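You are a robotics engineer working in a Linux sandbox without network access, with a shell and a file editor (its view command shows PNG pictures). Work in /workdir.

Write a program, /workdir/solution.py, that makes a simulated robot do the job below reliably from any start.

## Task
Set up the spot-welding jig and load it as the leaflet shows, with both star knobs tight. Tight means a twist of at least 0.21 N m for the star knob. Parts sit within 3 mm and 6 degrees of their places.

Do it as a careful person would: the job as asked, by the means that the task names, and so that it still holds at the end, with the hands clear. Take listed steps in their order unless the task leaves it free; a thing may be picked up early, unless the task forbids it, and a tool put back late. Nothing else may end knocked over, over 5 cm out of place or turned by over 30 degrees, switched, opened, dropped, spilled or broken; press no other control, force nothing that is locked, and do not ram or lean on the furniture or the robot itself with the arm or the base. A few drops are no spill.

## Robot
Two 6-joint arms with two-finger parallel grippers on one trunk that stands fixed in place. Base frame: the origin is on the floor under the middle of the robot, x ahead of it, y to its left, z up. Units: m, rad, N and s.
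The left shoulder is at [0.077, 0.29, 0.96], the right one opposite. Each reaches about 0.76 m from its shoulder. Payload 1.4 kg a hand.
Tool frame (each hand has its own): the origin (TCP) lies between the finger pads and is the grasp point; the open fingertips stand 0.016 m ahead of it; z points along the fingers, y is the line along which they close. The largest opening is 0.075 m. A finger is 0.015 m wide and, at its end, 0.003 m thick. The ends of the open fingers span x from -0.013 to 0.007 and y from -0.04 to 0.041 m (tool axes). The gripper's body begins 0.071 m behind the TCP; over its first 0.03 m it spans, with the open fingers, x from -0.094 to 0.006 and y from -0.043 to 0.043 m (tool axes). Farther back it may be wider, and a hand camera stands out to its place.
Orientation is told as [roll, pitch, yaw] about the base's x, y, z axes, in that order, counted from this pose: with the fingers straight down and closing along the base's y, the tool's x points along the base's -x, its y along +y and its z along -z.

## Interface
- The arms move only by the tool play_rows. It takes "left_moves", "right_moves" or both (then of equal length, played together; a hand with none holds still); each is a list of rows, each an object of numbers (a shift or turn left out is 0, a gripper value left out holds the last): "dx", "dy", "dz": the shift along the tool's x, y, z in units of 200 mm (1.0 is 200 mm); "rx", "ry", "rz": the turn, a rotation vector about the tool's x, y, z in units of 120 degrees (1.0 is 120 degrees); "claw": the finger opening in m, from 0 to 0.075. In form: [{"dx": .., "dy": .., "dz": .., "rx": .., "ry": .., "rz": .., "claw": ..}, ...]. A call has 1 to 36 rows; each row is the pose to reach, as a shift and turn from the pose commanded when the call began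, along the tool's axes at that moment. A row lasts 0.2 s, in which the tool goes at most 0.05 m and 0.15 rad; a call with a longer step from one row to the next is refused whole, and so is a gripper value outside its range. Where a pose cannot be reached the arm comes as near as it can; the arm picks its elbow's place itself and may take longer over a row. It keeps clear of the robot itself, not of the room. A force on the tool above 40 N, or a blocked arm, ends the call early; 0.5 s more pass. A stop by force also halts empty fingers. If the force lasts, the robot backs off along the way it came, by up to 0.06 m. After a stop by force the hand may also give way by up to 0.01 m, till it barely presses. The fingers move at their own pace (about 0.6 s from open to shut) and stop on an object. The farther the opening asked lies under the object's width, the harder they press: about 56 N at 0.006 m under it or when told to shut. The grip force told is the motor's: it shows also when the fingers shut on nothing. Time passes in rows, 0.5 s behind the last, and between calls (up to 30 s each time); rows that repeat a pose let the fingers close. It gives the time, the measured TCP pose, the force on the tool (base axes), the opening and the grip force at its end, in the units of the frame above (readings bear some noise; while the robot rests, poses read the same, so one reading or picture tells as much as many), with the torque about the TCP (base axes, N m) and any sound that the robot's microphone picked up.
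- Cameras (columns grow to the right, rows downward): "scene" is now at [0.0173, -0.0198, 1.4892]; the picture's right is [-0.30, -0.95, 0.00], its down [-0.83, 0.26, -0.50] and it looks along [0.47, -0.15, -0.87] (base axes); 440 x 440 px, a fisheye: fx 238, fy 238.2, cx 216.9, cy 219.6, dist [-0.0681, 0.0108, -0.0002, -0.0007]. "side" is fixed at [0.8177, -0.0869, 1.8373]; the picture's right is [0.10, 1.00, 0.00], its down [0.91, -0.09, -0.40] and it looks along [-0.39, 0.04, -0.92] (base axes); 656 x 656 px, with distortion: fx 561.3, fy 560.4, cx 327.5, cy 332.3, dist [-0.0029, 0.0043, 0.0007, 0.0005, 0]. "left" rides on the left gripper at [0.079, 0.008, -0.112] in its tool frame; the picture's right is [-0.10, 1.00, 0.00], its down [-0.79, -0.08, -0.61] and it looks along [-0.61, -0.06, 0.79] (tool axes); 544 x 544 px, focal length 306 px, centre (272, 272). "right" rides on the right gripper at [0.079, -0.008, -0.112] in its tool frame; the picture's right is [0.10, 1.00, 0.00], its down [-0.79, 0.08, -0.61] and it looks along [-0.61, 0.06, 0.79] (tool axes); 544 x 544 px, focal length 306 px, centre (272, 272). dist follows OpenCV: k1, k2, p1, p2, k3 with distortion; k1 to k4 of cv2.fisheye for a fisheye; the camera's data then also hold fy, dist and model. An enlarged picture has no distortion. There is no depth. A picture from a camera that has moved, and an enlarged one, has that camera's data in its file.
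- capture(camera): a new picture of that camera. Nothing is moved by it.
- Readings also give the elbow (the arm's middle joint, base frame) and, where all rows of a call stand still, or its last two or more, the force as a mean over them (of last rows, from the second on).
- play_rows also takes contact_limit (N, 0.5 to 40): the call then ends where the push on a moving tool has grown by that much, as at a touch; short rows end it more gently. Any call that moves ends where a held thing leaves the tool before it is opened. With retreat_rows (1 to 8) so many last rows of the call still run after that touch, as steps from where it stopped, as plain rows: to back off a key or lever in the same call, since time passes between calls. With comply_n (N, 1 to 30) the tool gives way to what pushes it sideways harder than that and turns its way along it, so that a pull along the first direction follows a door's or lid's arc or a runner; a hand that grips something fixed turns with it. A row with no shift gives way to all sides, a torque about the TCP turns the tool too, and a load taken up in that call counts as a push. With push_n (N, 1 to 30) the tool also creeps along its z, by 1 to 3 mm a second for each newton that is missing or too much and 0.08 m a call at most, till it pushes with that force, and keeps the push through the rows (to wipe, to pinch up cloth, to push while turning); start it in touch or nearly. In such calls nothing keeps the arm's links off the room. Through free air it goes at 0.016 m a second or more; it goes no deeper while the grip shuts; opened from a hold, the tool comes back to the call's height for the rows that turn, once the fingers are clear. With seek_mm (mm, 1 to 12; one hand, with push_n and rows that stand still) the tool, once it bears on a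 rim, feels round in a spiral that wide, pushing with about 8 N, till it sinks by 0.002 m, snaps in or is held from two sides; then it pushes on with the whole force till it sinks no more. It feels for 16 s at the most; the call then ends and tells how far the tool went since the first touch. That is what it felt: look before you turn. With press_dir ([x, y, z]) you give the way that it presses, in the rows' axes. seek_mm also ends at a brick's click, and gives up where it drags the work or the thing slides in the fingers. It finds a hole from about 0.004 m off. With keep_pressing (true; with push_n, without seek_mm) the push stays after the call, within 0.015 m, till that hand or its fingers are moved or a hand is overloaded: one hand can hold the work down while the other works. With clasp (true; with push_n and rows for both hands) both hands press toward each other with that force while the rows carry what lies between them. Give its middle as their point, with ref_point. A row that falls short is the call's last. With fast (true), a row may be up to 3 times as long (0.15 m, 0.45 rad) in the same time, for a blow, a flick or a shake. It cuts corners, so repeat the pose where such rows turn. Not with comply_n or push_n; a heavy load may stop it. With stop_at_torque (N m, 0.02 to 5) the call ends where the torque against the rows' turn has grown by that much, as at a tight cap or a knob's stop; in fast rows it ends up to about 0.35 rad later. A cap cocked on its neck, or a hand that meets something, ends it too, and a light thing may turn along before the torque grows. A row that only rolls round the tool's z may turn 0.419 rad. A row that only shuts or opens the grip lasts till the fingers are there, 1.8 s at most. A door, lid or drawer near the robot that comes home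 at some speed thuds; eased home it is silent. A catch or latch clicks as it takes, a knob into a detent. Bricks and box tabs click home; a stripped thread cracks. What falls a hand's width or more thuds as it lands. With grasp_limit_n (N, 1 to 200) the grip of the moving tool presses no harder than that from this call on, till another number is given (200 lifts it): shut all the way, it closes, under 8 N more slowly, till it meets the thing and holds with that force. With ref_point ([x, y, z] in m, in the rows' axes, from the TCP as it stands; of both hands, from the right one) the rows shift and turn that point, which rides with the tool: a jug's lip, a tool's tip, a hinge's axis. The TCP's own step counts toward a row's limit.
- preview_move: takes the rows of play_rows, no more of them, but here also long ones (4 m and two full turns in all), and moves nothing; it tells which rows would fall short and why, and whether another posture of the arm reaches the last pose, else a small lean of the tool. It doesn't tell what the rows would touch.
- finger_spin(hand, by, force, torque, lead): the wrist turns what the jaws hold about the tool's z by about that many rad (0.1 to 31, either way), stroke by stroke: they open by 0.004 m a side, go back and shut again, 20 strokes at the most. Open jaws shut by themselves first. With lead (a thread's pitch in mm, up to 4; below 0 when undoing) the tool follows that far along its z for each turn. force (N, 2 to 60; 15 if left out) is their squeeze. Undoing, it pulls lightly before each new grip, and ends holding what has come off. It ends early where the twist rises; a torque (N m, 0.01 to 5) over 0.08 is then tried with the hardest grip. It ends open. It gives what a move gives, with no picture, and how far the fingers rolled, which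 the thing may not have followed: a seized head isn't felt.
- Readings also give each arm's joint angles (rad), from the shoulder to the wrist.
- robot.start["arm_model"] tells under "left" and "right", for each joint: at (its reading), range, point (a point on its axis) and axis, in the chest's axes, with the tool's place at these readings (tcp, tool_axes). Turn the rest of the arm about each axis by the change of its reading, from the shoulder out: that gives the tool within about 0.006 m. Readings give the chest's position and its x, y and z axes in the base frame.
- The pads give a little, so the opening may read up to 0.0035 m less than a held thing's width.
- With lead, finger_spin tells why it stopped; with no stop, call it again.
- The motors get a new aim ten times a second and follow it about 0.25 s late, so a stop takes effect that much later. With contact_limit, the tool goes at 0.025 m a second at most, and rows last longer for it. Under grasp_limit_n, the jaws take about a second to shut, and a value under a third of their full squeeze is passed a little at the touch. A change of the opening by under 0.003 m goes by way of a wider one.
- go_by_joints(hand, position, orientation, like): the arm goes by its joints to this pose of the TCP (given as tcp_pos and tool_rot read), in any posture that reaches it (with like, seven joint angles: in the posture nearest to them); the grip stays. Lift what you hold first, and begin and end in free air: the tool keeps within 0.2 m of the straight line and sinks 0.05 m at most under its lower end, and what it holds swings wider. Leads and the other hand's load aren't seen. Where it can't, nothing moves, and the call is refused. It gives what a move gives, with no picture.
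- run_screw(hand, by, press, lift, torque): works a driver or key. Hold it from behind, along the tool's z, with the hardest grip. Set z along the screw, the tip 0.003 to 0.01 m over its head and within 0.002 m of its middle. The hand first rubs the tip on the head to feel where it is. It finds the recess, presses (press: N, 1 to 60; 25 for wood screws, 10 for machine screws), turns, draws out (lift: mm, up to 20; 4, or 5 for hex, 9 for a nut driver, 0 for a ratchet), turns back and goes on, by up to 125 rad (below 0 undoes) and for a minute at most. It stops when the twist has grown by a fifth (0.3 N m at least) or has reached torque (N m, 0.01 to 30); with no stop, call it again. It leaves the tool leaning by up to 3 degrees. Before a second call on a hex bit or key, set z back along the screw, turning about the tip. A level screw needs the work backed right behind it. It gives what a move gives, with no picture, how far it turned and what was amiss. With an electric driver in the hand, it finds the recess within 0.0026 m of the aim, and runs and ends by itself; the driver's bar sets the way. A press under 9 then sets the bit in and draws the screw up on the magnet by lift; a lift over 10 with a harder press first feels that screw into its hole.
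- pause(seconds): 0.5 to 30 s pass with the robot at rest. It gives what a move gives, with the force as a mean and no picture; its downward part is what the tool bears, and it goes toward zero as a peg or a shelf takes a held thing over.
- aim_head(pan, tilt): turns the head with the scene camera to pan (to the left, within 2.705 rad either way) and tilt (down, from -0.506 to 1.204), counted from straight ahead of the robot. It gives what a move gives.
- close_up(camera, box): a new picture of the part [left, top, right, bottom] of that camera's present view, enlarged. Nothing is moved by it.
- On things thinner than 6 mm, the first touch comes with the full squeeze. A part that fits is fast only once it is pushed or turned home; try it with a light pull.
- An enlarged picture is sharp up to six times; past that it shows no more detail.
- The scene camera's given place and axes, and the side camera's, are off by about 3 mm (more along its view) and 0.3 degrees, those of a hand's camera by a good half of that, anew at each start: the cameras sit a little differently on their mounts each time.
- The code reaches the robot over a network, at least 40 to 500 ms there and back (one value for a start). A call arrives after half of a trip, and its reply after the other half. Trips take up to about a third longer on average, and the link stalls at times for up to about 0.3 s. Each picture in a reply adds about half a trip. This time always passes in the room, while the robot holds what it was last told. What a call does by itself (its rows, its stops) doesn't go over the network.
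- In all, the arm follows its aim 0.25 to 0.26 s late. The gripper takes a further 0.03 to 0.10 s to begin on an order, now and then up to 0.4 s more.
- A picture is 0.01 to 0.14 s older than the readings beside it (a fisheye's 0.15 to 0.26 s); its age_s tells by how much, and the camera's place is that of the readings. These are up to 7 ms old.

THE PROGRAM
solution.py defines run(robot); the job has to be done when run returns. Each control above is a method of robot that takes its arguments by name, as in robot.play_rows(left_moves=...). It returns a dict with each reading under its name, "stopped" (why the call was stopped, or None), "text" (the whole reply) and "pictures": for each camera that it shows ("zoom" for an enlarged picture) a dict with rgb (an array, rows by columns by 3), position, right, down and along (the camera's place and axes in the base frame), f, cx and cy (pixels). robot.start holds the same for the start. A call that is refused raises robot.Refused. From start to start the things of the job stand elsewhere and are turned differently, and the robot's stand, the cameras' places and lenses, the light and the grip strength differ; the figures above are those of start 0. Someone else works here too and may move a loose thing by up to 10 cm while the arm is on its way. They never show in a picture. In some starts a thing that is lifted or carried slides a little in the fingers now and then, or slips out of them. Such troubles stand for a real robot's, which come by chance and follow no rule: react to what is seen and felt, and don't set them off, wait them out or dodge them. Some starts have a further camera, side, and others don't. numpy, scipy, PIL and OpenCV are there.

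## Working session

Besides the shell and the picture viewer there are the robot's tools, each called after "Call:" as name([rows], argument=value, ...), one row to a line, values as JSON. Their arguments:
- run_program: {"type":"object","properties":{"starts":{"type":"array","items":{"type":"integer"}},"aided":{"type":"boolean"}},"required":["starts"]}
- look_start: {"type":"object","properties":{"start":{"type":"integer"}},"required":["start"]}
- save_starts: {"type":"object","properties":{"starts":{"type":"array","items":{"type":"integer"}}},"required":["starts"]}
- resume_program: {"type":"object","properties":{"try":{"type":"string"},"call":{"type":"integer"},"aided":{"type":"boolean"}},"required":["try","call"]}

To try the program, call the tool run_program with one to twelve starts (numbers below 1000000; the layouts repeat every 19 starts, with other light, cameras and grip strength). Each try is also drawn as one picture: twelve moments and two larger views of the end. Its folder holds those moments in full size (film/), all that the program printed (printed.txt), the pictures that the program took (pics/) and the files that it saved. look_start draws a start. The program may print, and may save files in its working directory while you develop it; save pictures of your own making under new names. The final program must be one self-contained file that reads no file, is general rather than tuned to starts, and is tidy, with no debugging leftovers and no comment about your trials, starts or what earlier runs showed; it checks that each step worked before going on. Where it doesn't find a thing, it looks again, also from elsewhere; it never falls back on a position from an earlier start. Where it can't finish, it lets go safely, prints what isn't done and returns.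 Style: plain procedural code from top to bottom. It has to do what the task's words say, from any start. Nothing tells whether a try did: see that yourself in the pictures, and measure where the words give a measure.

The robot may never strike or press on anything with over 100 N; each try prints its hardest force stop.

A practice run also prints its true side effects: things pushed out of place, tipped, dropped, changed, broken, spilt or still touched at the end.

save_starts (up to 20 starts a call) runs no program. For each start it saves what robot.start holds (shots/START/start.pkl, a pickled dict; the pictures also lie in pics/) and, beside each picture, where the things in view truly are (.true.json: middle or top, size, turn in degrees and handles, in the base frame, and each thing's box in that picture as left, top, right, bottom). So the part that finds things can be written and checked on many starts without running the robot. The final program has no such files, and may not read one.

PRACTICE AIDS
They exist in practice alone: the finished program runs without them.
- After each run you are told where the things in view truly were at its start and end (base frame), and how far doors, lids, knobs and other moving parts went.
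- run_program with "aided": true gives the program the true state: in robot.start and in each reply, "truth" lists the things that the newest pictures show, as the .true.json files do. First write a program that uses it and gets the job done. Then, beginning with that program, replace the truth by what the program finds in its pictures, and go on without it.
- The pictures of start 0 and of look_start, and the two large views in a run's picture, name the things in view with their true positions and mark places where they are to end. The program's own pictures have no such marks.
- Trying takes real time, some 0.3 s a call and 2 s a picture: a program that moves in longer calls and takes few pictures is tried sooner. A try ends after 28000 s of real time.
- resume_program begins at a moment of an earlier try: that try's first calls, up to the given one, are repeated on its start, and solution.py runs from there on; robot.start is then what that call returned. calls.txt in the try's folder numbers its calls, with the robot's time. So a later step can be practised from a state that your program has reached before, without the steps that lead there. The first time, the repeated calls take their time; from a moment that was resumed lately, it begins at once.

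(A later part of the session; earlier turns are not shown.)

```bash
cd /workdir && cat src/p1*.py src/p2*.py
```

```text
"""Sets up the spot-welding jig and loads it as its leaflet shows.

The head camera finds the jig and the loose parts by fitting their known edges. Each arm is
calibrated on the jig's plate. A part goes to its place in one or more hops (it is set down
and taken anew where one grasp or one arm cannot do it), guided by the hand's camera.
Lengths are in m, angles in rad; a pose is a 4 x 4 matrix in the base frame.
"""
import cv2
import numpy as np
from scipy.spatial import ConvexHull
from scipy.spatial.transform import Rotation


class Record:
    """A plain bag of named values."""

    def __init__(self, **values):
        vars(self).update(values)


X, Y, Z = np.eye(3)
MM = 0.001
DEG = np.pi / 180
RANDOM = np.random.default_rng(0)
job = Record()


# ---------------------------------------------------------------- poses

def norm(v):
    return np.linalg.norm(v, axis=-1)


def unit(v):
    return v / (norm(v)[..., None] + 1e-12)


def rot(vector):
    return Rotation.from_rotvec(vector).as_matrix()


def rotvec(R):
    return Rotation.from_matrix(R).as_rotvec()


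def frame(p=(0, 0, 0), R=np.eye(3)):
    p, R = np.asarray(p, float), np.asarray(R, float)
    T = np.zeros(np.broadcast_shapes(p.shape[:-1], R.shape[:-2]) + (4, 4))
    T[..., :3, :3], T[..., :3, 3], T[..., 3, 3] = R, p, 1
    return T


def turn(axis, angle):
    angle = np.asarray(angle, float)
    return frame(R=rot(angle.reshape(-1, 1) * axis).reshape(angle.shape + (3, 3)))


def inv(T):
    R = np.swapaxes(T[..., :3, :3], -1, -2)
    return frame(-(R @ T[..., :3, 3:])[..., 0], R)


def apply(T, points):
    return np.asarray(points) @ np.swapaxes(T[..., :3, :3], -1, -2) + (
        T[:3, 3] if T.ndim == 2 else T[..., None, :3, 3])


def nudge(d):
    d = np.asarray(d, float)
    return frame(d[..., :3], rot(d[..., 3:]))


def offset(A, B):
    """The shift and the turn, in base axes, that take pose B to pose A."""
    R = A[..., :3, :3] @ np.swapaxes(B[..., :3, :3], -1, -2)
    return np.concatenate([A[..., :3, 3] - B[..., :3, 3], rotvec(R)], -1)


def lifted(T, height):
    return frame(Z * height) @ T


def heading(T):
    return np.arctan2(T[1, 0], T[0, 0])


def wrapped(angle, period=2 * np.pi):
    return (angle + period / 2) % period - period / 2


# ---------------------------------------------------------------- the things' shapes
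# An edge is a set of rows: point, direction, dark side (0 if unknown) and the side from which
# it shows (0 if from any). Solids are convex and hide what lies behind them. Rods are upright
# cylinders, whose outline depends on the view. All of these are given in mm.

def line(a, b, step=3, facing=(0, 0, 0)):
    a, b = np.array(a, float), np.array(b, float)
    n = max(2, int(norm(b - a) / step))
    points = a + (b - a) * (np.arange(n)[:, None] + 0.5) / n
    return np.c_[points, np.tile(np.r_[unit(b - a), 0, facing], (n, 1))]


def circle(x, y, z, r, n=24, dark=0, facing=(0, 0), lobes=0.0):
    a = (np.arange(n) + 0.5) * 2 * np.pi / n
    out, along = np.c_[np.cos(a), np.sin(a), 0 * a], np.c_[-np.sin(a), np.cos(a), 0 * a]
    radius = (r + lobes * np.cos(6 * a))[:, None]
    along = unit(along * radius - out * 6 * lobes * np.sin(6 * a)[:, None])
    side = np.cross(along, Z) * facing[0] + Z * facing[1]
    return np.c_[(x, y, z) + out * radius, along, np.full(n, dark), side]


def rectangle(x0, x1, y0, y1, z, corner=0, step=3):
    return np.vstack([line((x0 + corner, y, z), (x1 - corner, y, z), step) for y in (y0, y1)]
                     + [line((x, y0 + corner, z), (x, y1 - corner, z), step) for x in (x0, x1)])


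def box(x0, x1, y0, y1, z0, z1):
    return np.array([(x, y, z) for x in (x0, x1) for y in (y0, y1) for z in (z0, z1)], float)


def drum(x, y, rings, n=16):
    a = np.arange(n) * 2 * np.pi / n
    return np.vstack([np.c_[x + r * np.cos(a), y + r * np.sin(a), np.full(n, z)] for r, z in rings])


def patch(xs, ys, zs):
    return np.stack(np.meshgrid(xs, ys, zs), -1).reshape(-1, 3).astype(float)


def planes(points):
    return np.unique(ConvexHull(points).equations.round(5), axis=0)


def shape(edges, solids, rods=(), skin=(), **facts):
    edges = np.vstack(edges)
    edges[:, :3] *= MM
    return Record(edges=edges, hulls=[s * MM for s in solids], solids=[planes(s * MM) for s in solids],
                  corners=np.vstack(solids) * MM, rods=rods, skin=np.reshape(skin, (-1, 3)) * MM, **facts)


def post_shape(pin):
    edges = [circle(0, 0, 42, 11.45, 40), circle(0, 0, 41, 12.4, 40, facing=(1, 1)),
             circle(0, 0, 14.6, 12.4, 40), circle(0, 0, 1.3, 8)]
    solids = [drum(0, 0, [(12.4, 14.4), (12.4, 41), (11.45, 42)], 24), drum(0, 0, [(8, 0), (8, 14.4)])]
    rods = [(0, 0, 12.4, 15, 40), (0, 0, 8, 1, 14)]
    if pin:
        edges.append(circle(0, 0, 42, 4, 12))
        solids.append(drum(0, 0, [(4, 42), (4, 48), (1.3, 56)], 12))
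        rods.append((0, 0, 4, 42, 48))
    skin = drum(0, 0, [(4, 0), (8, 6), (12.5, 21), (12.5, 28), (12.5, 35), (8, 42)], 12)
    return shape(edges, solids, rods, skin, width=25 * MM, middle=26 * MM, turns=0)


def knob_shape():
    edges = [circle(0, 0, 18, 15.6, 60, lobes=1.3), circle(0, 0, 17.1, 16.3, 60, facing=(1, 1), lobes=1.3),
             circle(0, 0, 7, 16.3, 60, facing=(1, 0), lobes=1.3), circle(0, 0, 18, 4.1, 20, dark=1),
             circle(0, 0, 7, 16.3, 60, facing=(-0.2, -1), lobes=1.3), circle(0, 0, 0, 9, 30, facing=(0, -1)),
             circle(0, 0, 0, 4.1, 20, dark=-1, facing=(0, -1))]
    solids = [drum(0, 0, [(15.8, 7.3), (15.8, 16.5)], 12), drum(0, 0, [(9, 0), (9, 7.3)], 12)]
    skin = drum(0, 0, [(7, 18), (12, 18), (16, 12), (12, 7.2), (6.5, 0)], 12)
    return shape(edges, solids, [(0, 0, 9, 0, 7)], skin, width=32 * MM, middle=10 * MM, turns=6)


def strap_shape():
    edges = [rectangle(-41, 41, -13, 13, z, corner=4) for z in (0.3, 11.7)]
    for x in (3, 29):
        edges += [circle(x, 0, 12, 5.4, dark=1), circle(x, 0, 11.15, 4.55, dark=1, facing=(-1, 1))]
    skin = np.vstack([patch(np.linspace(-36, 36, 9), (-9, 9), 12), patch((-33, -23, -13, 16), 0, 12)])
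    return shape(edges, [box(-41, 41, -13, 13, 0, 11.2)], (), skin, width=26 * MM, middle=6 * MM, turns=1)


def channel_shape():
    edges, solids = [], [box(-62, 62, -17.4, 17.4, 0, 1)]
    for s in (-1, 1):
        edges += [circle(50 * s, 0, 1, 4.8), line((62 * s, -17, 0.8), (62 * s, 17, 0.8)),
                  line((-62, 17.3 * s, 21.6), (62, 17.3 * s, 21.6), 4),
                  line((-62, 17.4 * s, 0), (62, 17.4 * s, 0), 4, facing=Y * s),
                  line((-62, 16.3 * s, 1.2), (62, 16.3 * s, 1.2), 8, facing=-Y * s),
                  line((-62, 17.4 * s, 0), (62, 17.4 * s, 0), 4, facing=-Z), circle(50 * s, 0, 0, 4.8, facing=(0, -1))]
        edges += [line((x, 17.2 * s, 0), (x, 17.2 * s, 21.6)) for x in (-62, 62)]
        solids.append(box(-62, 62, 16.4 * s, 17.4 * s, 0, 21.6))
    skin = np.vstack([patch(np.linspace(-40, 40, 7), (-10, 0, 10), 1.2), patch((-57, 57), (-11, 11), 1.2),
                      patch(np.linspace(-54, 54, 7), (-17.5, -16.3, 16.3, 17.5), 14), patch(np.linspace(-40, 40, 7), (-9, 9), -0.1)])
    return shape(edges, solids, (), skin, width=35 * MM, middle=7 * MM, turns=2)


def panel_shape():
    edges = [circle(x, y, 1, 4.8) for x in (-50, 50) for y in (-50, 50)]
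    for s in (-1, 1):
        edges += [line((-64, y * s, z), (64, y * s, z), 5) for y, z in ((115.9, 0.8), (12.8, 19.3), (13.1, 1.2))]
        edges.append(line((64 * s, -13, 19.3), (64 * s, 13, 19.3)))
        for x in (-64, 64):
            edges += [line((x, 13 * s, 0.8), (x, 116 * s, 0.8), 5), line((x, 12.9 * s, 1), (x, 12.9 * s, 19))]
    solids = [box(-64, 64, -116, 116, 0, 1), box(-64, 64, -12.9, 12.9, 0, 19.3)]
    skin = np.vstack([patch((-57, -30, 0, 30, 57), (-108, -80, -35, 35, 80, 108), 1.2), patch((-50, 0, 50), 0, 19.3)])
    return shape(edges, solids, (), skin, width=26 * MM, middle=3 * MM, turns=2)


def holder_shape():
    edges = [rectangle(-105, 105, -50, 50, z, corner=8, step=6) for z in (0, 18)]
    skin = patch(np.linspace(-98, 98, 5), (-44, 0, 44), 18)
    return shape(edges, [box(-105, 105, -50, 50, 0, 18)], (), skin, middle=9 * MM, turns=2)


def plate_shape():
    edges = [rectangle(-81.8, 81.8, -177.8, 177.8, 0, corner=8, step=6)]
    edges += [circle(x, y, 0, 4.95, 12, dark=1) for x in (-64, 64) for y in (-160, 160)]
    for x, y, _ in patch((-50, 0, 50), (-100, -50, 0, 50, 100), 0):
        edges += [circle(x, y, 0, 9.08, 20, dark=1), circle(x, y, -1, 8.12, 20, dark=1, facing=(-1, 1))]
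    solids, rods = [box(-82, 82, -178, 178, -18, -1)], []
    for s in (-1, 1):
        y0, y1 = sorted((150 * s, 174 * s))
        edges += [rectangle(-13.4, 13.4, y0, y1, z, corner=1) for z in (0, 29.2)]
        edges += [line((x, y, 0), (x, y, 29.2)) for x in (-13.4, 13.4) for y in (y0, y1)]
        edges += [circle(0, 136 * s, 51.6, 3.1, 12), circle(0, 162 * s, 40.8, 2.1, 8)]
        solids += [box(-13.4, 13.4, y0, y1, 0, 29.2), drum(0, 136 * s, [(3.9, 0), (3.9, 50.8), (3.1, 51.6)], 12),
                   drum(0, 162 * s, [(4, 29), (4, 38.8), (2.1, 40.8)], 12)]
        rods += [(0, 136 * s, 3.9, 0, 50), (0, 162 * s, 4.05, 29.2, 38)]
    return shape(edges, solids, rods)


def finger_points(gap, side):
    """Corners of one finger in the tool's frame, in mm."""
    points = np.array([(-3, 0, 16.5), (6, 0, 16.5), (-3, 3, 16.5), (6, 3, 16.5), (8, 0, 0), (8, 6, 0),
                       (-65, 0, -70), (9, 0, -70), (-65, 28, -70), (9, 28, -70)], float)
    return (points + Y * gap / MM / 2) * (1, side, 1)


def gripper_solids(gap):
    hulls = [box(-100, 8, -90, 90, -200, -69), finger_points(gap, 1), finger_points(gap, -1)]
    return [planes(points * MM) for points in hulls]


PLATE = plate_shape()
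PLATE_THICKNESS = 18 * MM
SHAPES = {"gold": post_shape(True), "copper": post_shape(False), "black": post_shape(False),
          "panel": panel_shape(), "channel": channel_shape(), "strap": strap_shape(),
          "knob": knob_shape(), "holder": holder_shape()}
POSTS = ("gold", "copper", "black")
```

```bash
cd /workdir && cat src/p3*.py
```

```text
# ---------------------------------------------------------------- fitting shapes to pictures

def camera_pose(picture):
    axes = np.array([picture["right"], picture["down"], picture["along"]]).T
    return frame(picture["position"], rot(rotvec(axes)))


def make_view(picture, pose, hidden=()):
    """A picture with its camera's pose and the solids that block its view."""
    image = np.sqrt(picture["rgb"].astype(np.float32) + 8) * 16
    return Record(T=pose, f=picture["f"], centre=np.array([picture["cx"], picture["cy"]]) - 0.5,
                  rgb=picture["rgb"], image=image, soft=cv2.GaussianBlur(image, (0, 0), 0.8),
                  size=np.array(image.shape[1::-1]), hidden=list(hidden), maps={}, zoom=1)


def project(view, points):
    q = apply(inv(view.T), points)
    return view.f * q[..., :2] / np.maximum(q[..., 2:], 1e-3) + view.centre


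def on_level(view, pixels, z):
    """Where the rays through these pixels meet the level z."""
    rays = np.c_[(pixels - view.centre) / view.f, np.ones(len(pixels))] @ view.T[:3, :3].T
    return view.T[:3, 3] + rays * ((z - view.T[2, 3]) / np.minimum(rays[:, 2], -0.05))[:, None]


def placed(solids, T):
    return [faces @ inv(T) for faces in solids]


def blocked(points, eye, solids, margin):
    hidden = np.zeros(len(points), bool)
    for faces in solids:
        a = points @ faces[:, :3].T + faces[:, 3] - margin
        b = faces[:, :3] @ eye + faces[:, 3] - margin
        near = np.flatnonzero(~(a[:, b > 0] > 0).any(1))
        a = a[near]
        t = a / np.where(np.abs(a - b) < 1e-12, 1e-12, a - b)
        hidden[near] |= np.where(a > 0, t, 0).max(1) < np.where(b > 0, t, 1).min(1)
    return hidden


def in_sight(sh, T, view, points, hidden):
    """Which of these points of the shape the view shows."""
    world = apply(T, points)
    pixels = project(view, world)
    seen = ((pixels > 3) & (pixels < view.size - 4)).all(1)
    seen[seen] = ~blocked(points[seen], apply(inv(T), view.T[:3, 3]), sh.solids, -0.3 * MM)
    seen[seen] = ~blocked(world[seen], view.T[:3, 3], hidden, -0.3 * MM)
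    seen[seen] = ~blocked(world[seen], view.T[:3, 3], view.hidden, 0.5 * MM)
    return seen


def outline(sh, T, view, hidden=()):
    """The edge points of the shape that the view shows, in the shape's own frame."""
    eye = apply(inv(T), view.T[:3, 3])
    edges = [sh.edges]
    for x, y, r, z0, z1 in sh.rods:
        d = eye[:2] / MM - (x, y)
        for side in (-1, 1) if norm(d) > 1.2 * r else ():
            a = np.arctan2(d[1], d[0]) + side * np.arccos(r / norm(d))
            p = (x + r * np.cos(a), y + r * np.sin(a))
            edges.append(line((*p, z0), (*p, z1), 2) * np.r_[[MM] * 3, [1] * 7])
    edges = np.vstack(edges)
    edges = edges[((eye - edges[:, :3]) * edges[:, 7:]).sum(1) >= 0]
    return edges[in_sight(sh, T, view, edges[:, :3], hidden)]


def doubt(across, height, tilt, yaw):
    """Standard errors of a pose, from mm and degrees."""
    return np.array([across * MM, across * MM, height * MM, tilt * DEG, tilt * DEG, yaw * DEG])


def edge_maps(view, shrink):
    """How near each pixel of the shrunk picture is to an edge, for eight directions."""
    if shrink not in view.maps:
        size = np.rint(view.size / shrink).astype(int).tolist()
        image = cv2.GaussianBlur(cv2.resize(view.image, size, interpolation=cv2.INTER_AREA), (0, 0), 0.7)
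        gx, gy = cv2.Sobel(image, cv2.CV_32F, 1, 0) / 8, cv2.Sobel(image, cv2.CV_32F, 0, 1) / 8
        xx, xy, yy = (cv2.transform(g, np.full((1, 3), 1 / 3)) for g in (gx * gx, gx * gy, gy * gy))
        angles = np.arange(8) * np.pi / 8
        maps = np.array([np.sqrt(np.abs(xx * c * c + xy * (2 * c * s) + yy * s * s))
                         for c, s in zip(np.cos(angles).tolist(), np.sin(angles).tolist())])
        maps = np.maximum(maps - np.roll(maps, 4, 0), 0)
        maps = [cv2.GaussianBlur(m / (m + 4), (0, 0), 0.8) for m in maps]
        view.maps[shrink] = np.pad([m - 0.6 * cv2.blur(m, (15, 15)) for m in maps], ((0, 0), (1, 1), (1, 1)))
    return view.maps[shrink]


def match(edges, poses, view, shrink, most=200):
    """For each pose, how well the edges lie on edges of the picture."""
    if len(edges) < 8:
        return np.zeros(len(poses))
    edges = edges[np.linspace(0, len(edges) - 1, min(most, len(edges))).astype(int)].astype(np.float32)
    maps = edge_maps(view, shrink)
    A = (inv(view.T) @ poses).astype(np.float32)
    q, d = ((A[:, :3, :3].reshape(-1, 3) @ e.T).reshape(len(A), 3, -1) for e in (edges[:, :3], edges[:, 3:6]))
    q += A[:, :3, 3:]
    u, v = q[:, 0] / q[:, 2], q[:, 1] / q[:, 2]
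    way = np.rint(np.arctan2(d[:, 0] - u * d[:, 2], v * d[:, 2] - d[:, 1]) * (8 / np.pi)).astype(int) % 8
    col, row = (((w * view.f + (c + 0.5)) * ((n - 2) / size) + 1).clip(0, n - 1).astype(int)
                for w, c, n, size in zip((u, v), view.centre.tolist(), maps.shape[:0:-1], view.size.tolist()))
    return maps[way, row, col].mean(1)


def tint(sh, poses, view, colour, hidden):
    """For each pose, how much of the shape's face has its colour; the first pose tells what shows."""
    skin = sh.skin[in_sight(sh, poses[0], view, sh.skin, hidden)]
    col, row = np.rint(project(view, apply(poses, skin))).clip(0, view.size - 1).astype(int).transpose(2, 0, 1)
    return colour[row, col].sum(1) / (len(skin) + 0.1)


def search(sh, T, views, pivot, sigma, shrinks, hidden=(), tries=1500, colour=None):
    """The best matching pose near T, found coarse to fine; sigma is its doubt about the pivot."""
    sigma = np.maximum(sigma, 1e-7)
    best, spread, found = np.zeros((1, 6)), 1.0, T
    for shrink in shrinks:
        steps = np.vstack([best, best[RANDOM.integers(len(best), size=tries)]
                           + RANDOM.normal(size=(tries, 6)) * sigma * spread])
        poses = pivot @ nudge(steps) @ (inv(pivot) @ T)
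        score = np.mean([match(outline(sh, found, view, hidden), poses, view, shrink * view.zoom) for view in views], 0)
        if colour is not None:
            score = score + 0.4 * tint(sh, poses, views[0], colour, hidden)
        order = np.argsort(0.001 * ((steps / sigma) ** 2).sum(1) - score)[:15]
        best, found, spread = steps[order], poses[order[0]], spread * 0.4
    return found, score[order[0]]


def edge_candidates(view, pixels, normals, dark, reach):
    """Offsets along the normals at which the picture has edges, and their weights."""
    steps = np.arange(-reach - 2, reach + 2.01, 0.5)
    across = np.c_[normals[:, 1], -normals[:, 0]]
    profile = 0
    for aside in (-1.5, 0, 1.5):
        q = ((pixels + aside * across)[:, None] + steps[:, None] * normals[:, None]).astype(np.float32)
        profile = profile + cv2.remap(view.soft, q[..., 0], q[..., 1], cv2.INTER_CUBIC,
                                      borderMode=cv2.BORDER_REPLICATE) / 3
    slope = (profile[:, 3:] - profile[:, :-3]) / 1.5
    g = np.sqrt((slope ** 2).mean(2)) * np.where(slope.mean(2) * dark[:, None] < 0, 0.4, 1)
    left, mid, right = g[:, :-2], g[:, 1:-1], g[:, 2:]
    peak = (mid >= left) & (mid > right)
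    where = steps[1:-4] + 0.75 + peak * 0.25 * (right - left) / np.maximum(2 * mid - left - right, 1e-6)
    return where, peak * mid ** 2 / (mid ** 2 + 4) * mid / (g.max(1, keepdims=True) + 1e-6)


def refine(items, T, views, pivot, sigma, start=None, hidden=(), reaches=(5, 3, 2)):
    """Fits a rigid group of (shape, place in the group) to the views' edges; T is the prior pose."""
    sigma = np.maximum(sigma, 1e-7)
    fit = Record(T=T if start is None else start, share=0.0, count=0, info=np.zeros((6, 6)))
    for reach in reaches:
        rows = []
        for i, (sh, place) in enumerate(items):
            pose = fit.T @ place
            others = [s for j, (o, p) in enumerate(items) if j != i for s in placed(o.solids, fit.T @ p)]
            for view in views:
                edges = outline(sh, pose, view, others + list(hidden))
                if len(edges) == 0:
                    continue
                points = apply(pose, edges[:, :3])
                pixels = project(view, points)
                along = unit(project(view, points + 1e-4 * edges[:, 3:6] @ pose[:3, :3].T) - pixels)
                normals = np.c_[-along[:, 1], along[:, 0]]
                q = apply(inv(view.T), points)
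                a = np.c_[normals, -(normals * q[:, :2]).sum(1) / q[:, 2]] * view.f / q[:, 2:]
                a = a @ view.T[:3, :3].T @ pivot[:3, :3]
                rows.append((np.c_[a, np.cross(apply(inv(pivot), points), a)],
                             *edge_candidates(view, pixels, normals, edges[:, 6], reach)))
        if not rows:
            break
        J, where, weight = (np.vstack(column) for column in zip(*rows))
        so_far = offset(inv(pivot) @ fit.T @ inv(T) @ pivot, np.eye(4))
        step = np.zeros(6)
        for width in np.geomspace(0.6 * reach, max(0.7, 0.25 * reach), 5):
            w = weight * np.exp(-0.5 * ((where - (J @ step)[:, None]) / width) ** 2)
            trust = w.sum(1) / (w.sum(1) + 0.15)
            target = (w * where).sum(1) / (w.sum(1) + 1e-9)
            weighted = J.T * trust / (2 * max(width, 0.8)) ** 2
            fit.info = weighted @ J
            step = np.linalg.solve(fit.info + np.diag(sigma ** -2.0), weighted @ target - so_far / sigma ** 2)
        fit.T = pivot @ nudge(step) @ inv(pivot) @ fit.T
        fit.share, fit.count = float((trust > 0.45).mean()), len(J)
    return fit
```

```bash
cd /workdir && cat src/p4*.py
```

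```text
# ---------------------------------------------------------------- the arms
# Joints, alike for both arms: swing, shoulder, elbow, wrist pitch, wrist yaw, roll.

DOWN = frame(R=np.diag([-1.0, 1.0, -1.0]))
STRETCH = 5
FRICTION = np.array([2.5, 11, 2.5, 2.5, 5, 4]) * 1e-3
BACK_OFF = np.array([13, 32, 18, 18, 19, 18]) * 1e-3


def make_arm(name, start):
    """Link lengths and joint ranges, taken from the robot's own description."""
    model = start["arm_model"][name]
    side = 1 if name == "left" else -1
    points = np.array(model["point"])[[0, 1, 3, 4, 5, 6]] + start["chest position"]
    at, limits = np.array(model["at"])[[0, 1, 3, 4, 5, 6]], np.array(model["range"])[[0, 1, 3, 4, 5, 6]]
    axis = np.array(model["axis"][5])
    wrist = points[4] - axis * ((points[4] - points[5]) @ axis)
    upper, fore = points[2] - points[1], points[3] - points[2]
    rise = [np.arctan2(v[2], v @ np.cross(model["axis"][1], Z)) for v in (upper, fore)]
    tcp = np.array(model["tool_axes"]) @ (np.array(model["tcp"]) + start["chest position"] - wrist)
    limits = np.sort((limits - [[0], [0], [0], [0], [np.pi / 2], [0]]) * [[-side], [1], [1], [1], [side], [side]])
    arm = Record(name=name, side=side, base=np.r_[points[0, :2], points[1, 2]], tcp=tcp, limits=limits,
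                 links=(norm(points[1, :2] - points[0, :2]), norm(upper), norm(fore), norm(wrist - points[3])),
                 bend=at[2] - rise[0] + rise[1], errors=np.zeros(len(ERROR_SIGMA)), sightings=[],
                 parked=False, astray=False, lead=np.zeros(6), sag=np.zeros(6))
    arm.aim = reading(arm)
    arm.mount = inv(arm.aim) @ camera_pose(start["pictures"][name])
    return arm


def forward(arm, q):
    q = np.asarray(q, float)
    rises = (0 * q[..., 0], np.pi / 2 - q[..., 1], np.pi / 2 + arm.bend - q[..., 1:3].sum(-1),
             np.pi / 2 - q[..., 1:4].sum(-1))
    out = sum(length * np.cos(a) for length, a in zip(arm.links, rises))
    up = sum(length * np.sin(a) for length, a in zip(arm.links, rises))
    return (frame(arm.base) @ turn(Z, q[..., 0]) @ frame(np.stack([out, 0 * out, up], -1))
            @ turn(Y, q[..., 1:4].sum(-1) - np.pi) @ turn(X, q[..., 4]) @ turn(Z, q[..., 5]) @ DOWN @ frame(arm.tcp))


def solve(arm, T):
    """Joint angles for tool poses, and their slack: how far they stay from the joints' limits, or STRETCH
    times how far from full stretch. Below 0, the pose is out of reach."""
    wrist = T[..., :3, 3] - T[..., :3, :3] @ arm.tcp - arm.base
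    swing = np.arctan2(wrist[..., 1], wrist[..., 0])
    c, s = np.cos(swing), np.sin(swing)
    zx, zy, zz = (T[..., i, 2] for i in range(3))
    pitch = np.arctan2(-(c * zx + s * zy), -zz)
    yaw = np.arcsin(np.clip(c * zy - s * zx, -1, 1))
    roll = np.arctan2(s * T[..., 0, 0] - c * T[..., 1, 0], c * T[..., 1, 1] - s * T[..., 0, 1])
    stub, upper, fore, last = arm.links
    out = norm(wrist[..., :2]) - stub + last * np.sin(pitch)
    up = wrist[..., 2] + last * np.cos(pitch)
    span = np.hypot(out, up)
    fold = np.arccos(np.clip((span ** 2 - upper ** 2 - fore ** 2) / (2 * upper * fore), -1, 1))
    shoulder = np.pi / 2 - np.arctan2(up, out) - np.arctan2(fore * np.sin(fold), upper + fore * np.cos(fold))
    q = np.stack([swing, shoulder, fold + arm.bend, pitch + np.pi - shoulder - fold - arm.bend, yaw, roll], -1)
    slack = np.minimum(q - arm.limits[:, 0], arm.limits[:, 1] - q).min(-1)
    return q, np.minimum(slack, (upper + fore - span) * STRETCH)


def tool_pose(position, yaw, pitch):
    """Fingers closing level; pitch leans them away from the camera's side."""
    return frame(position) @ turn(Z, yaw) @ turn(Y, -np.asarray(pitch)) @ DOWN


def reading(arm):
    R = Rotation.from_euler("xyz", job.reply[arm.name + "_tool_rot"]).as_matrix()
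    return frame(job.reply[arm.name + "_tcp_pos"], R) @ DOWN


def finger_gap(arm):
    return job.reply[arm.name + "_finger_gap"]


# What the readings miss: joint offsets, sag under gravity, the arm's seat, the camera's mount.
ERROR_SIGMA = np.r_[10, 10, 8, 50, 30, 50, 6, 4, 10, 6, 15, 5, 7, 5, 12, 0.1, [1.2] * 3, [3] * 3] * 1e-3


def joint_errors(q, errors):
    upper, fore, hand = np.sin(q[..., 1]), np.sin(q[..., 1:3].sum(-1) - 0.24), np.sin(q[..., 1:4].sum(-1))
    sag = np.stack([0 * upper, (upper + 0.7 * fore - 1.3) * errors[6], (fore - 0.9) * errors[7],
                    hand * errors[8], np.sin(q[..., 4]) * errors[9], 0 * upper], -1)
    return errors[:6] + sag


def seat(arm, errors):
    return frame(arm.base) @ nudge(errors[10:16]) @ frame(-arm.base)


def true_pose(arm, q, errors):
    return seat(arm, errors) @ forward(arm, q + joint_errors(q, errors))


def where(arm):
    """The tool's true pose, as well as the calibration tells it."""
    return true_pose(arm, joints_now(arm), arm.errors)


def joints_for(arm, T):
    """The joint readings at which the tool truly has this pose, and the least slack, read or true."""
    q, slack = solve(arm, inv(seat(arm, arm.errors)) @ T)
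    q = q - joint_errors(q, arm.errors)
    read = np.minimum(q - arm.limits[:, 0], arm.limits[:, 1] - q).min(-1)
    return q, np.min([slack, read, solve(arm, T)[1]], 0)


def inward(arm, poses):
    return unit((arm.base - poses[..., :3, 3]) * (1, 1, 0))


def over(arm, T, heights):
    """Poses at these heights over T, drawn toward the shoulder where the arm would be too stretched."""
    poses = frame(np.multiply.outer(heights, Z)) @ T
    least = np.minimum(joints_for(arm, T)[1], 0.04) + np.minimum(heights, 0.04) / 2
    for _ in range(3):
        lack = np.clip(least - joints_for(arm, poses)[1], 0, 0.15) / STRETCH
        poses = frame(inward(arm, poses) * lack[..., None]) @ poses
    return poses


def mount(arm, errors):
    return frame(errors[16:19]) @ arm.mount @ frame(R=rot(errors[19:22]))


def call(name, **arguments):
    reply = getattr(job.robot, name)(**arguments)
    if "time" in reply and "left_tcp_pos" in reply:
        job.reply = reply
    return reply


def play(arm, joints, claw=None, **options):
    """Runs the arm through these joint angles, a row or more for each; False if it was stopped."""
    arm.parked = False
    joints = np.clip(joints, arm.limits[:, 0] + 0.004, arm.limits[:, 1] - 0.004)
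    poses = forward(arm, [q for a, b in zip([aimed(arm), *joints], joints) for q in joint_path(arm, a, b, 0.045, 0.14)])
    for first in range(0, len(poses), 36):
        chunk = poses[first:first + 36]
        steps = offset(inv(arm.aim) @ chunk, np.eye(4)) / np.r_[[0.2] * 3, [120 * DEG] * 3]
        rows = [dict(zip(("dx", "dy", "dz", "rx", "ry", "rz"), step.tolist())) for step in steps]
        for row in rows if claw is not None else ():
            row["claw"] = float(claw)
        reply = call("play_rows", **{arm.name + "_moves": rows}, **options)
        arm.aim = chunk[-1]
        if reply["stopped"] or "out of reach" in reply["text"] or "push_n" in options:
            arm.aim, arm.astray = reading(arm), True
            return False
    return True


def regain(arm):
    """After a stop, the pose last commanded is known only roughly: this commands a known one."""
    if arm.astray:
        names = [arm.name + reading for reading in ("_tcp_pos", "_tool_rot", "_joint angles")]
        aim, (position, orientation, like) = reading(arm), (list(job.reply[name]) for name in names)
        try:
            call("go_by_joints", hand=arm.name, position=position, orientation=orientation, like=like)
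            arm.aim, arm.astray = aim, False
        except job.robot.Refused:
            arm.aim = reading(arm)


def aimed(arm):
    return solve(arm, arm.aim)[0]


def joints_now(arm):
    return solve(arm, reading(arm))[0]


def joint_path(arm, start, end, step=0.04, angle=0.125):
    """Joint angles along a straight joint move, each pose near enough to the one before."""
    fine = np.linspace(start, end, 41)
    poses = forward(arm, fine)
    d = offset(poses[1:], poses[:-1])
    way = np.r_[0, np.cumsum(np.maximum(norm(d[:, :3]) / step, norm(d[:, 3:]) / angle) + 1e-6)]
    stops = np.linspace(0, way[-1], int(np.ceil(way[-1])) + 1)[1:]
    return list(np.stack([np.interp(stops, way, column) for column in fine.T], -1))


def upright_path(arm, T, start, end, step):
    """Joint angles that carry the tool from one height over the pose T to another."""
    heights = np.linspace(start, end, int(abs(end - start) / step) + 2)[1:]
    return list(joints_for(arm, over(arm, T, heights))[0] + arm.lead + arm.sag)


def run_in(arm, T, start):
    """Joint angles that bring each joint to T from the side that it leaves when the tool sinks.

    So friction holds each joint back by a known amount, which the aim makes up for.
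    """
    q, above = joints_for(arm, over(arm, T, np.array([0, 3 * MM])))[0]
    arm.lead = FRICTION * np.sign(q - above)
    path = [q + arm.lead + arm.sag + (above - q - BACK_OFF * np.sign(q - above)) * share
            for share in (1, 0.55, 0.25, 0.08, 0)]
    return joint_path(arm, start, path[0], 0.015, 0.08) + path


def settle(arm, T, tolerance, tries=3):
    """Brings the tool to rest at T, and learns from each miss how the load pulls the arm off."""
    for _ in range(tries):
        path = run_in(arm, T, aimed(arm))
        if not play(arm, path + path[-1:]):
            return False
        miss = offset(T, where(arm))
        arm.sag = (arm.sag + 0.5 * (joints_for(arm, T)[0] - joints_now(arm))).clip(-0.04, 0.04)
        if max(norm(miss[:2]), abs(miss[2]) / 2) < tolerance:
            break
    return True


def set_fingers(arm, gap, rows=4):
    return play(arm, [aimed(arm)] * rows, claw=gap)


def hand_view(arm):
    """A picture from the hand's camera, placed by the calibration."""
    picture = call("capture", camera=arm.name)["pictures"][arm.name]
    q = solve(arm, camera_pose(picture) @ inv(arm.mount))[0]
    tool = true_pose(arm, q, arm.errors)
    view = make_view(picture, tool @ mount(arm, arm.errors), placed(gripper_solids(finger_gap(arm)), tool))
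    view.q, view.tool = q, tool
    return view


def note_sighting(arm, view, fit):
    """Keeps where the camera truly was, going by a fit of the jig about the tool's point."""
    spread = np.linalg.inv(fit.info + np.eye(6)) / 2 + np.diag(doubt(0.5, 0.5, 0.09, 0.09) ** 2)
    if joints_for(arm, view.tool)[1] > 0.07:
        arm.sightings.append((view.q, job.plate @ inv(fit.T) @ view.T, np.linalg.inv(np.linalg.cholesky(spread))))


def calibrate(arm):
    """Fits the arm's errors to its sightings of the jig."""
    q, cameras, weights = (np.array(column) for column in zip(*arm.sightings))

    def misfit(errors):
        d = offset(true_pose(arm, q, errors) @ mount(arm, errors) @ inv(arm.mount), cameras @ inv(arm.mount))
        return (weights @ d[..., None])[..., 0]

    for _ in range(3):
        r = misfit(arm.errors)
        trust = np.minimum(1, 5 / (norm(r)[:, None] + 1e-9)) ** 0.5
        J = np.array([(trust * (misfit(arm.errors + d) - r)).ravel() for d in np.diag(ERROR_SIGMA * 1e-3)]).T * 1e3
        gradient = J.T @ (trust * r).ravel() + arm.errors / ERROR_SIGMA
        arm.errors = arm.errors - ERROR_SIGMA * np.linalg.solve(J.T @ J + np.eye(len(gradient)), gradient)
```

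```bash
cd /workdir && cat src/p5*.py
```

```text
# ---------------------------------------------------------------- finding the things on the table

COUNTS = {"holder": 1, "panel": 1, "channel": 2, "strap": 2, "gold": 4, "copper": 2, "black": 2, "knob": 2}
ON_SIDE = turn(Y, np.pi / 2)
RESTS = {kind: [np.eye(4)] + [ON_SIDE] * (kind in POSTS) for kind in COUNTS}
CELL = 2 * MM
MAP_SIZE = np.array([500, 1000])
MAP_CORNER = np.array([0.0, -1.0])
TALL = 0.3


def stitched(tiles, f=700.0, size=(1700, 440)):
    """One picture from enlarged parts of a view, which differ in exposure."""
    total, weights = np.zeros(size[::-1] + (3,), np.float32), np.full(size[::-1] + (1,), 1e-9, np.float32)
    for tile in tiles:
        s = f / tile["f"]
        M = np.c_[np.eye(2) * s, (np.array(size) - 1) / 2 - s * (np.array([tile["cx"], tile["cy"]]) - 0.5)]
        image = cv2.warpAffine(tile["rgb"].astype(np.float32), M, size, None, cv2.INTER_CUBIC, cv2.BORDER_REPLICATE)
        weight = cv2.warpAffine(np.float32(np.outer(*map(np.hanning, tile["rgb"].shape[:2]))), M, size)[..., None]
        both = (np.minimum(weight, weights) > 1e-4)[..., 0]
        if both.any():
            image *= np.median((total[both] / weights[both] + 1) / (image[both].clip(0) + 1), 0)
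        total, weights = total + image * weight, weights + weight
    return {"rgb": (total / weights).clip(0, 255), "f": f, "cx": size[0] / 2, "cy": size[1] / 2}


def overview():
    """The head's view of the whole table, with both arms out of the way."""
    for arm in job.arms:
        park(arm)
    lens, tiles = job.lens, []
    for middle in (0.3, -0.3, 0.9, -0.9):
        a = np.arctan(middle + np.array([-0.318, 0.318]))
        left, right = (lens["cx"] + lens["f"] * a * np.polyval(np.r_[lens["dist"][::-1], 1], a * a)).tolist()
        box = [left, lens["cy"] - 25, right, lens["cy"] + 25]
        tiles.append(call("close_up", camera="scene", box=box)["pictures"]["zoom"])
    return make_view(stitched(tiles), job.levelling @ camera_pose(tiles[0]))


def find_plate(view):
    """Finds the jig's plate, and turns the head camera's frame so that the plate is level in it."""
    grid = patch(np.arange(0.3, 0.8, 0.008), np.arange(-0.45, 0.45, 0.008), np.arange(-30, 31, 3) * DEG)
    for height, yaw in [(z, a) for a in (0, 60 * DEG, -60 * DEG) for z in (0.76, 0.72, 0.8)]:
        poses = frame(grid * (1, 1, 0) + Z * height) @ turn(Z, grid[:, 2] + yaw)
        face = PLATE.edges[PLATE.edges[:, 2] == 0]
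        score = np.concatenate([match(face, chunk, view, 4, 100) for chunk in np.array_split(poses, 40)])
        found = []
        for _ in range(4):
            best = score.argmax()
            score[norm(grid[:, :2] - grid[best, :2]) < 0.03] = -1
            found.append(search(PLATE, poses[best], [view], poses[best], doubt(6, 10, 0, 2), (3, 2, 1, 1)))
        T = max(found, key=lambda pair: pair[1])[0]
        fit = refine([(PLATE, np.eye(4))], T, [view], T, doubt(10, 10, 0.35, 3))
        if fit.share > 0.8:
            job.plate = frame(fit.T[:3, 3]) @ turn(Z, heading(fit.T))
            job.table = job.plate[2, 3] - PLATE_THICKNESS
            job.levelling = job.plate @ inv(fit.T)
            view.T = job.levelling @ view.T
            return True
    return False


def colour_maps(view):
    """How much each pixel looks like each kind of thing, judged against the table's wood."""
    logs = np.log(cv2.GaussianBlur(view.rgb.astype(np.float32), (0, 0), 0.7) + 12)
    around = apply(job.plate, patch(np.arange(-20, 21), np.arange(-50, 51), 0) * 0.01 - Z * PLATE_THICKNESS)
    col, row = np.rint(project(view, around)).clip(0, view.size - 1).astype(int).T
    warm = logs[row, col][logs[row, col, 0] - logs[row, col, 2] > 0.3]
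    logs -= np.median(warm if len(warm) else logs[row, col], 0)
    red, blue, light = logs[..., 0] - logs[..., 1], logs[..., 2] - logs[..., 1], logs[..., 1]
    depth, hue = np.hypot(red, blue), np.arctan2(blue, red) / DEG
    vivid = np.clip((depth - 0.08) / 0.1, 0, 1)
    gold, copper, strap, cool = (vivid * ((hue > a) & (hue < b)) for a, b in ((-150, -54), (-54, -3), (-3, 72), (78, 170)))
    grey = cool * (depth < 0.6)
    dark = (light < -1.1) & (depth < 0.6) & (gold + copper + strap < 0.9)
    return {"wood": (depth < 0.16) & (light > -0.8), "holder": cool - grey, "gold": gold, "copper": copper,
            "strap": strap * (depth > 0.22), "black": np.maximum(grey * (light < -0.25), dark),
            "knob": np.maximum(grey * (light < 0.05), dark), "panel": grey * (light > -0.6), "channel": grey * (light > -1.3)}


def things(parts):
    return [(PLATE, job.plate)] + [(part.shape, part.T) for part in parts]


def solids_of(items):
    return [faces for sh, T in items for faces in placed(sh.solids, T)]


def centre_of(sh, T):
    return apply(T, Z * sh.middle)


def resting(sh, rest, x, y, yaw, level):
    """The pose of a thing that rests on this level, with its middle over x, y."""
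    T = rest @ frame(-Z * sh.middle)
    return frame((x, y, level - apply(T, sh.corners)[:, 2].min())) @ turn(Z, yaw) @ T


def paint(image, pixels, value):
    outer = cv2.convexHull(np.rint(pixels.clip(-5000, 5000) * 8).astype(np.int32))
    cv2.fillConvexPoly(image, outer, value, cv2.LINE_8, 3)


def disc(radius):
    return cv2.getStructuringElement(cv2.MORPH_ELLIPSE, (2 * round(radius) + 1,) * 2)


def silhouettes(view, items, grow):
    mask = np.zeros(view.size[::-1], np.uint8)
    for sh, T in items:
        for hull in sh.hulls:
            paint(mask, project(view, apply(T, hull)), 1)
    return cv2.dilate(mask, disc(grow))


def cell(points):
    """Row and column of the map's cells under these points."""
    index = np.rint((points[..., :2] - MAP_CORNER) / CELL).clip(0, MAP_SIZE - 1).astype(int)
    return index[..., 0], index[..., 1]


def flattened(view, mask):
    """What the picture's mask tells of each cell of the map, at the table's level."""
    cells = np.float32([(0, 0), (0, 499), (999, 0), (999, 499)])
    pixels = project(view, np.c_[cells[:, ::-1] * CELL + MAP_CORNER, [job.table] * 4])
    M = cv2.getPerspectiveTransform(pixels.astype(np.float32), cells)
    return cv2.warpPerspective(mask.astype(np.uint8), M, (1000, 500), flags=cv2.INTER_NEAREST)


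def map_table(view, colours, parts):
    """Maps the table's top, and the heights of whatever isn't one of the known things."""
    wood = cv2.morphologyEx(flattened(view, colours["wood"]), cv2.MORPH_OPEN, disc(2))
    known = flattened(view, silhouettes(view, things(parts), 4))
    labels = cv2.connectedComponents(wood | known)[1]
    top = np.zeros_like(wood)
    paint(top, np.argwhere((labels == labels[cell(job.plate[:3, 3])]) & (wood > 0))[:, ::-1], 1)
    other, inner, middle = 1 - (wood | known), cv2.erode(top, disc(4)), cell(job.plate[:3, 3])[0]
    other[:middle] &= inner[:middle]
    bulk = cv2.dilate(cv2.morphologyEx(other, cv2.MORPH_OPEN, disc(42)), disc(25)) & other
    bulk = cv2.morphologyEx(bulk, cv2.MORPH_OPEN, disc(12)) & inner
    beside = 1 - cv2.dilate(top, disc(40))
    beside[:top.any(1).argmax()] = 0
    job.top = inner - bulk
    other = cv2.morphologyEx(other & inner, cv2.MORPH_OPEN, disc(3))
    job.strange = np.maximum(other * 0.06, (bulk | beside) * TALL).astype(np.float32)


def examine(kind, T, view, colour, hidden, sigma):
    """Fits one thing near the pose T, and rates the fit from 0 to about 1."""
    sh = SHAPES[kind]
    pivot = frame(centre_of(sh, T))
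    T = search(sh, T, [view], pivot, sigma, (2, 1, 1), hidden, 200, colour)[0]
    fit = refine([(sh, np.eye(4))], T, [view], pivot, sigma, hidden=hidden, reaches=(2, 2))
    edges = match(outline(sh, fit.T, view, hidden), fit.T[None], view, 1)[0]
    inside = tint(sh, fit.T[None], view, colour, hidden)[0]
    mask = silhouettes(view, [(sh, fit.T)], 2)
    ring = cv2.dilate(mask, disc(3)) > mask
    spill = (colour[ring] > 0.95).sum() / (ring.sum() + 1)
    fit.kind = kind
    fit.rating = (1.5 * edges + 0.5) * fit.share * min(inside + 0.3, 1) * min(fit.count / 50, 1) * (1 - min(2 * spill, 0.3))
    return fit


def candidates(kind, view, colour, items, most):
    """Fits of this kind of thing at the places where its colour shows and nothing known explains it."""
    sh, hidden = SHAPES[kind], solids_of(items)
    colour = colour * (1 - silhouettes(view, items, 2))
    size, length = np.sort(np.ptp(sh.corners[:, :2], axis=0))
    span = size * view.f / norm(view.T[:3, 3] - job.plate[:3, 3])
    blurred = cv2.GaussianBlur(colour.astype(np.float32), (0, 0), min(0.35 * span, 20))
    peaks = np.argwhere((blurred > 0.2) & (blurred == cv2.dilate(blurred, np.ones((9, 9)))))
    spots = on_level(view, peaks[np.argsort(-blurred[tuple(peaks.T)]), ::-1], job.table + sh.middle)
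    shrinks = np.maximum(np.rint(span / 25 * np.array([1.5, 1])), (2, 1)).clip(1, 4).tolist()
    fits, tried = [], []
    for spot in spots[job.top[cell(spots)] > 0]:
        if len(tried) == most or any(norm(spot - other) < 0.4 * size for other in tried):
            continue
        tried.append(spot)
        for rest in RESTS[kind]:
            turns = sh.turns if rest[2, 2] > 0.5 else 1
            level = resting(sh, rest, 0, 0, 0, job.table)[2, 3] + (rest[:3, 2] * sh.middle)[2]
            spot = on_level(view, project(view, spot[None]), level)[0]
            starts = [search(sh, resting(sh, rest, *spot[:2], yaw, job.table), [view], frame(spot),
                             doubt(max(length / MM / 7, 5), 0, 0, 8 * (turns > 0)), shrinks, hidden, 150, colour)
                      for yaw in (np.arange(0, 359 / turns, 20) * DEG if turns else [0])]
            for T, _ in sorted(starts, key=lambda pair: -pair[1])[:4]:
                fits.append(examine(kind, T, view, colour, hidden, doubt(2, 0, 0, 5 * (turns > 0))))
    return fits


def overlaps(fit, part):
    points = apply(fit.T, np.vstack([SHAPES[fit.kind].skin * 0.8, Z * SHAPES[fit.kind].middle]))
    faces = planes(apply(part.T, part.shape.corners))
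    return ((points @ faces[:, :3].T + faces[:, 3]).max(1) < MM).mean() > 0.15


def new_part(kind, T, rating):
    """A part that has been whole before is in doubt when found anew: it may have fallen any way up."""
    return Record(kind=kind, shape=SHAPES[kind], T=T, rating=rating, seated=False, tight=False, sure=kind not in job.whole)


def lacking():
    return [kind for kind in COUNTS if sum(part.kind == kind for part in job.parts) < COUNTS[kind]]


def detect(view, colours):
    """Adds to the list of parts those that are lacking and show in this view."""
    for group in (["holder"], ["panel"], ["strap"], ["gold", "copper"], ["black", "knob"], ["channel"]):
        if not set(group) & set(lacking()):
            continue
        fits = [fit for kind in group for fit in candidates(kind, view, colours[kind], things(job.parts), COUNTS[kind] + 4)]
        new = []
        for fit in sorted(fits, key=lambda fit: -fit.rating):
            if fit.rating > 0.55 and not any(overlaps(fit, part) for part in new):
                new.append(new_part(fit.kind, fit.T, fit.rating))
                if fit.kind in lacking():
                    job.parts.append(new[-1])


def changes(view, before):
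    """Where an overview differs from an earlier one."""
    ratio = np.log(view.soft / before.soft)
    return np.abs(ratio - np.median(ratio[::4, ::4], (0, 1))).max(2) > 0.07


def reexamine(part, sigma):
    others = things(others_than(part))
    covered = silhouettes(job.view, others, 2) > silhouettes(job.view, [(part.shape, part.T)], 0)
    return examine(part.kind, part.T, job.view, job.colours[part.kind] * ~covered, solids_of(others), sigma)


def survey():
    """Follows the loose parts in a new overview, finds those that have gone, and maps the table."""
    before, job.view = job.view, overview()
    job.colours, changed = colour_maps(job.view), changes(job.view, before)
    for part in [part for part in job.parts if not part.seated]:
        if part is job.handled or changed[silhouettes(job.view, [(part.shape, part.T)], 2) > 0].mean() > 0.03:
            fit = reexamine(part, doubt(2, 0, 0, 2 * turnable(part)))
            if fit.rating > min(0.7 * part.rating, 0.65) and fit.share > 0.7:
                part.T, part.rating = fit.T, fit.rating
            else:
                job.parts.remove(part)
    if lacking():
        map_table(job.view, job.colours, job.parts)
        detect(job.view, job.colours)
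    map_table(job.view, job.colours, job.parts)
    for kind in set(COUNTS) - set(lacking()):
        if all(part.sure for part in job.parts if part.kind == kind):
            job.whole[kind] = job.view
    job.handled = None
    map_heights(job.parts)


def others_than(part):
    return [other for other in job.parts if other is not part]


def turnable(part):
    """Whether a turn about the upright changes how the part looks."""
    return part.shape.turns > 0 or abs(part.T[2, 2]) < 0.7
```

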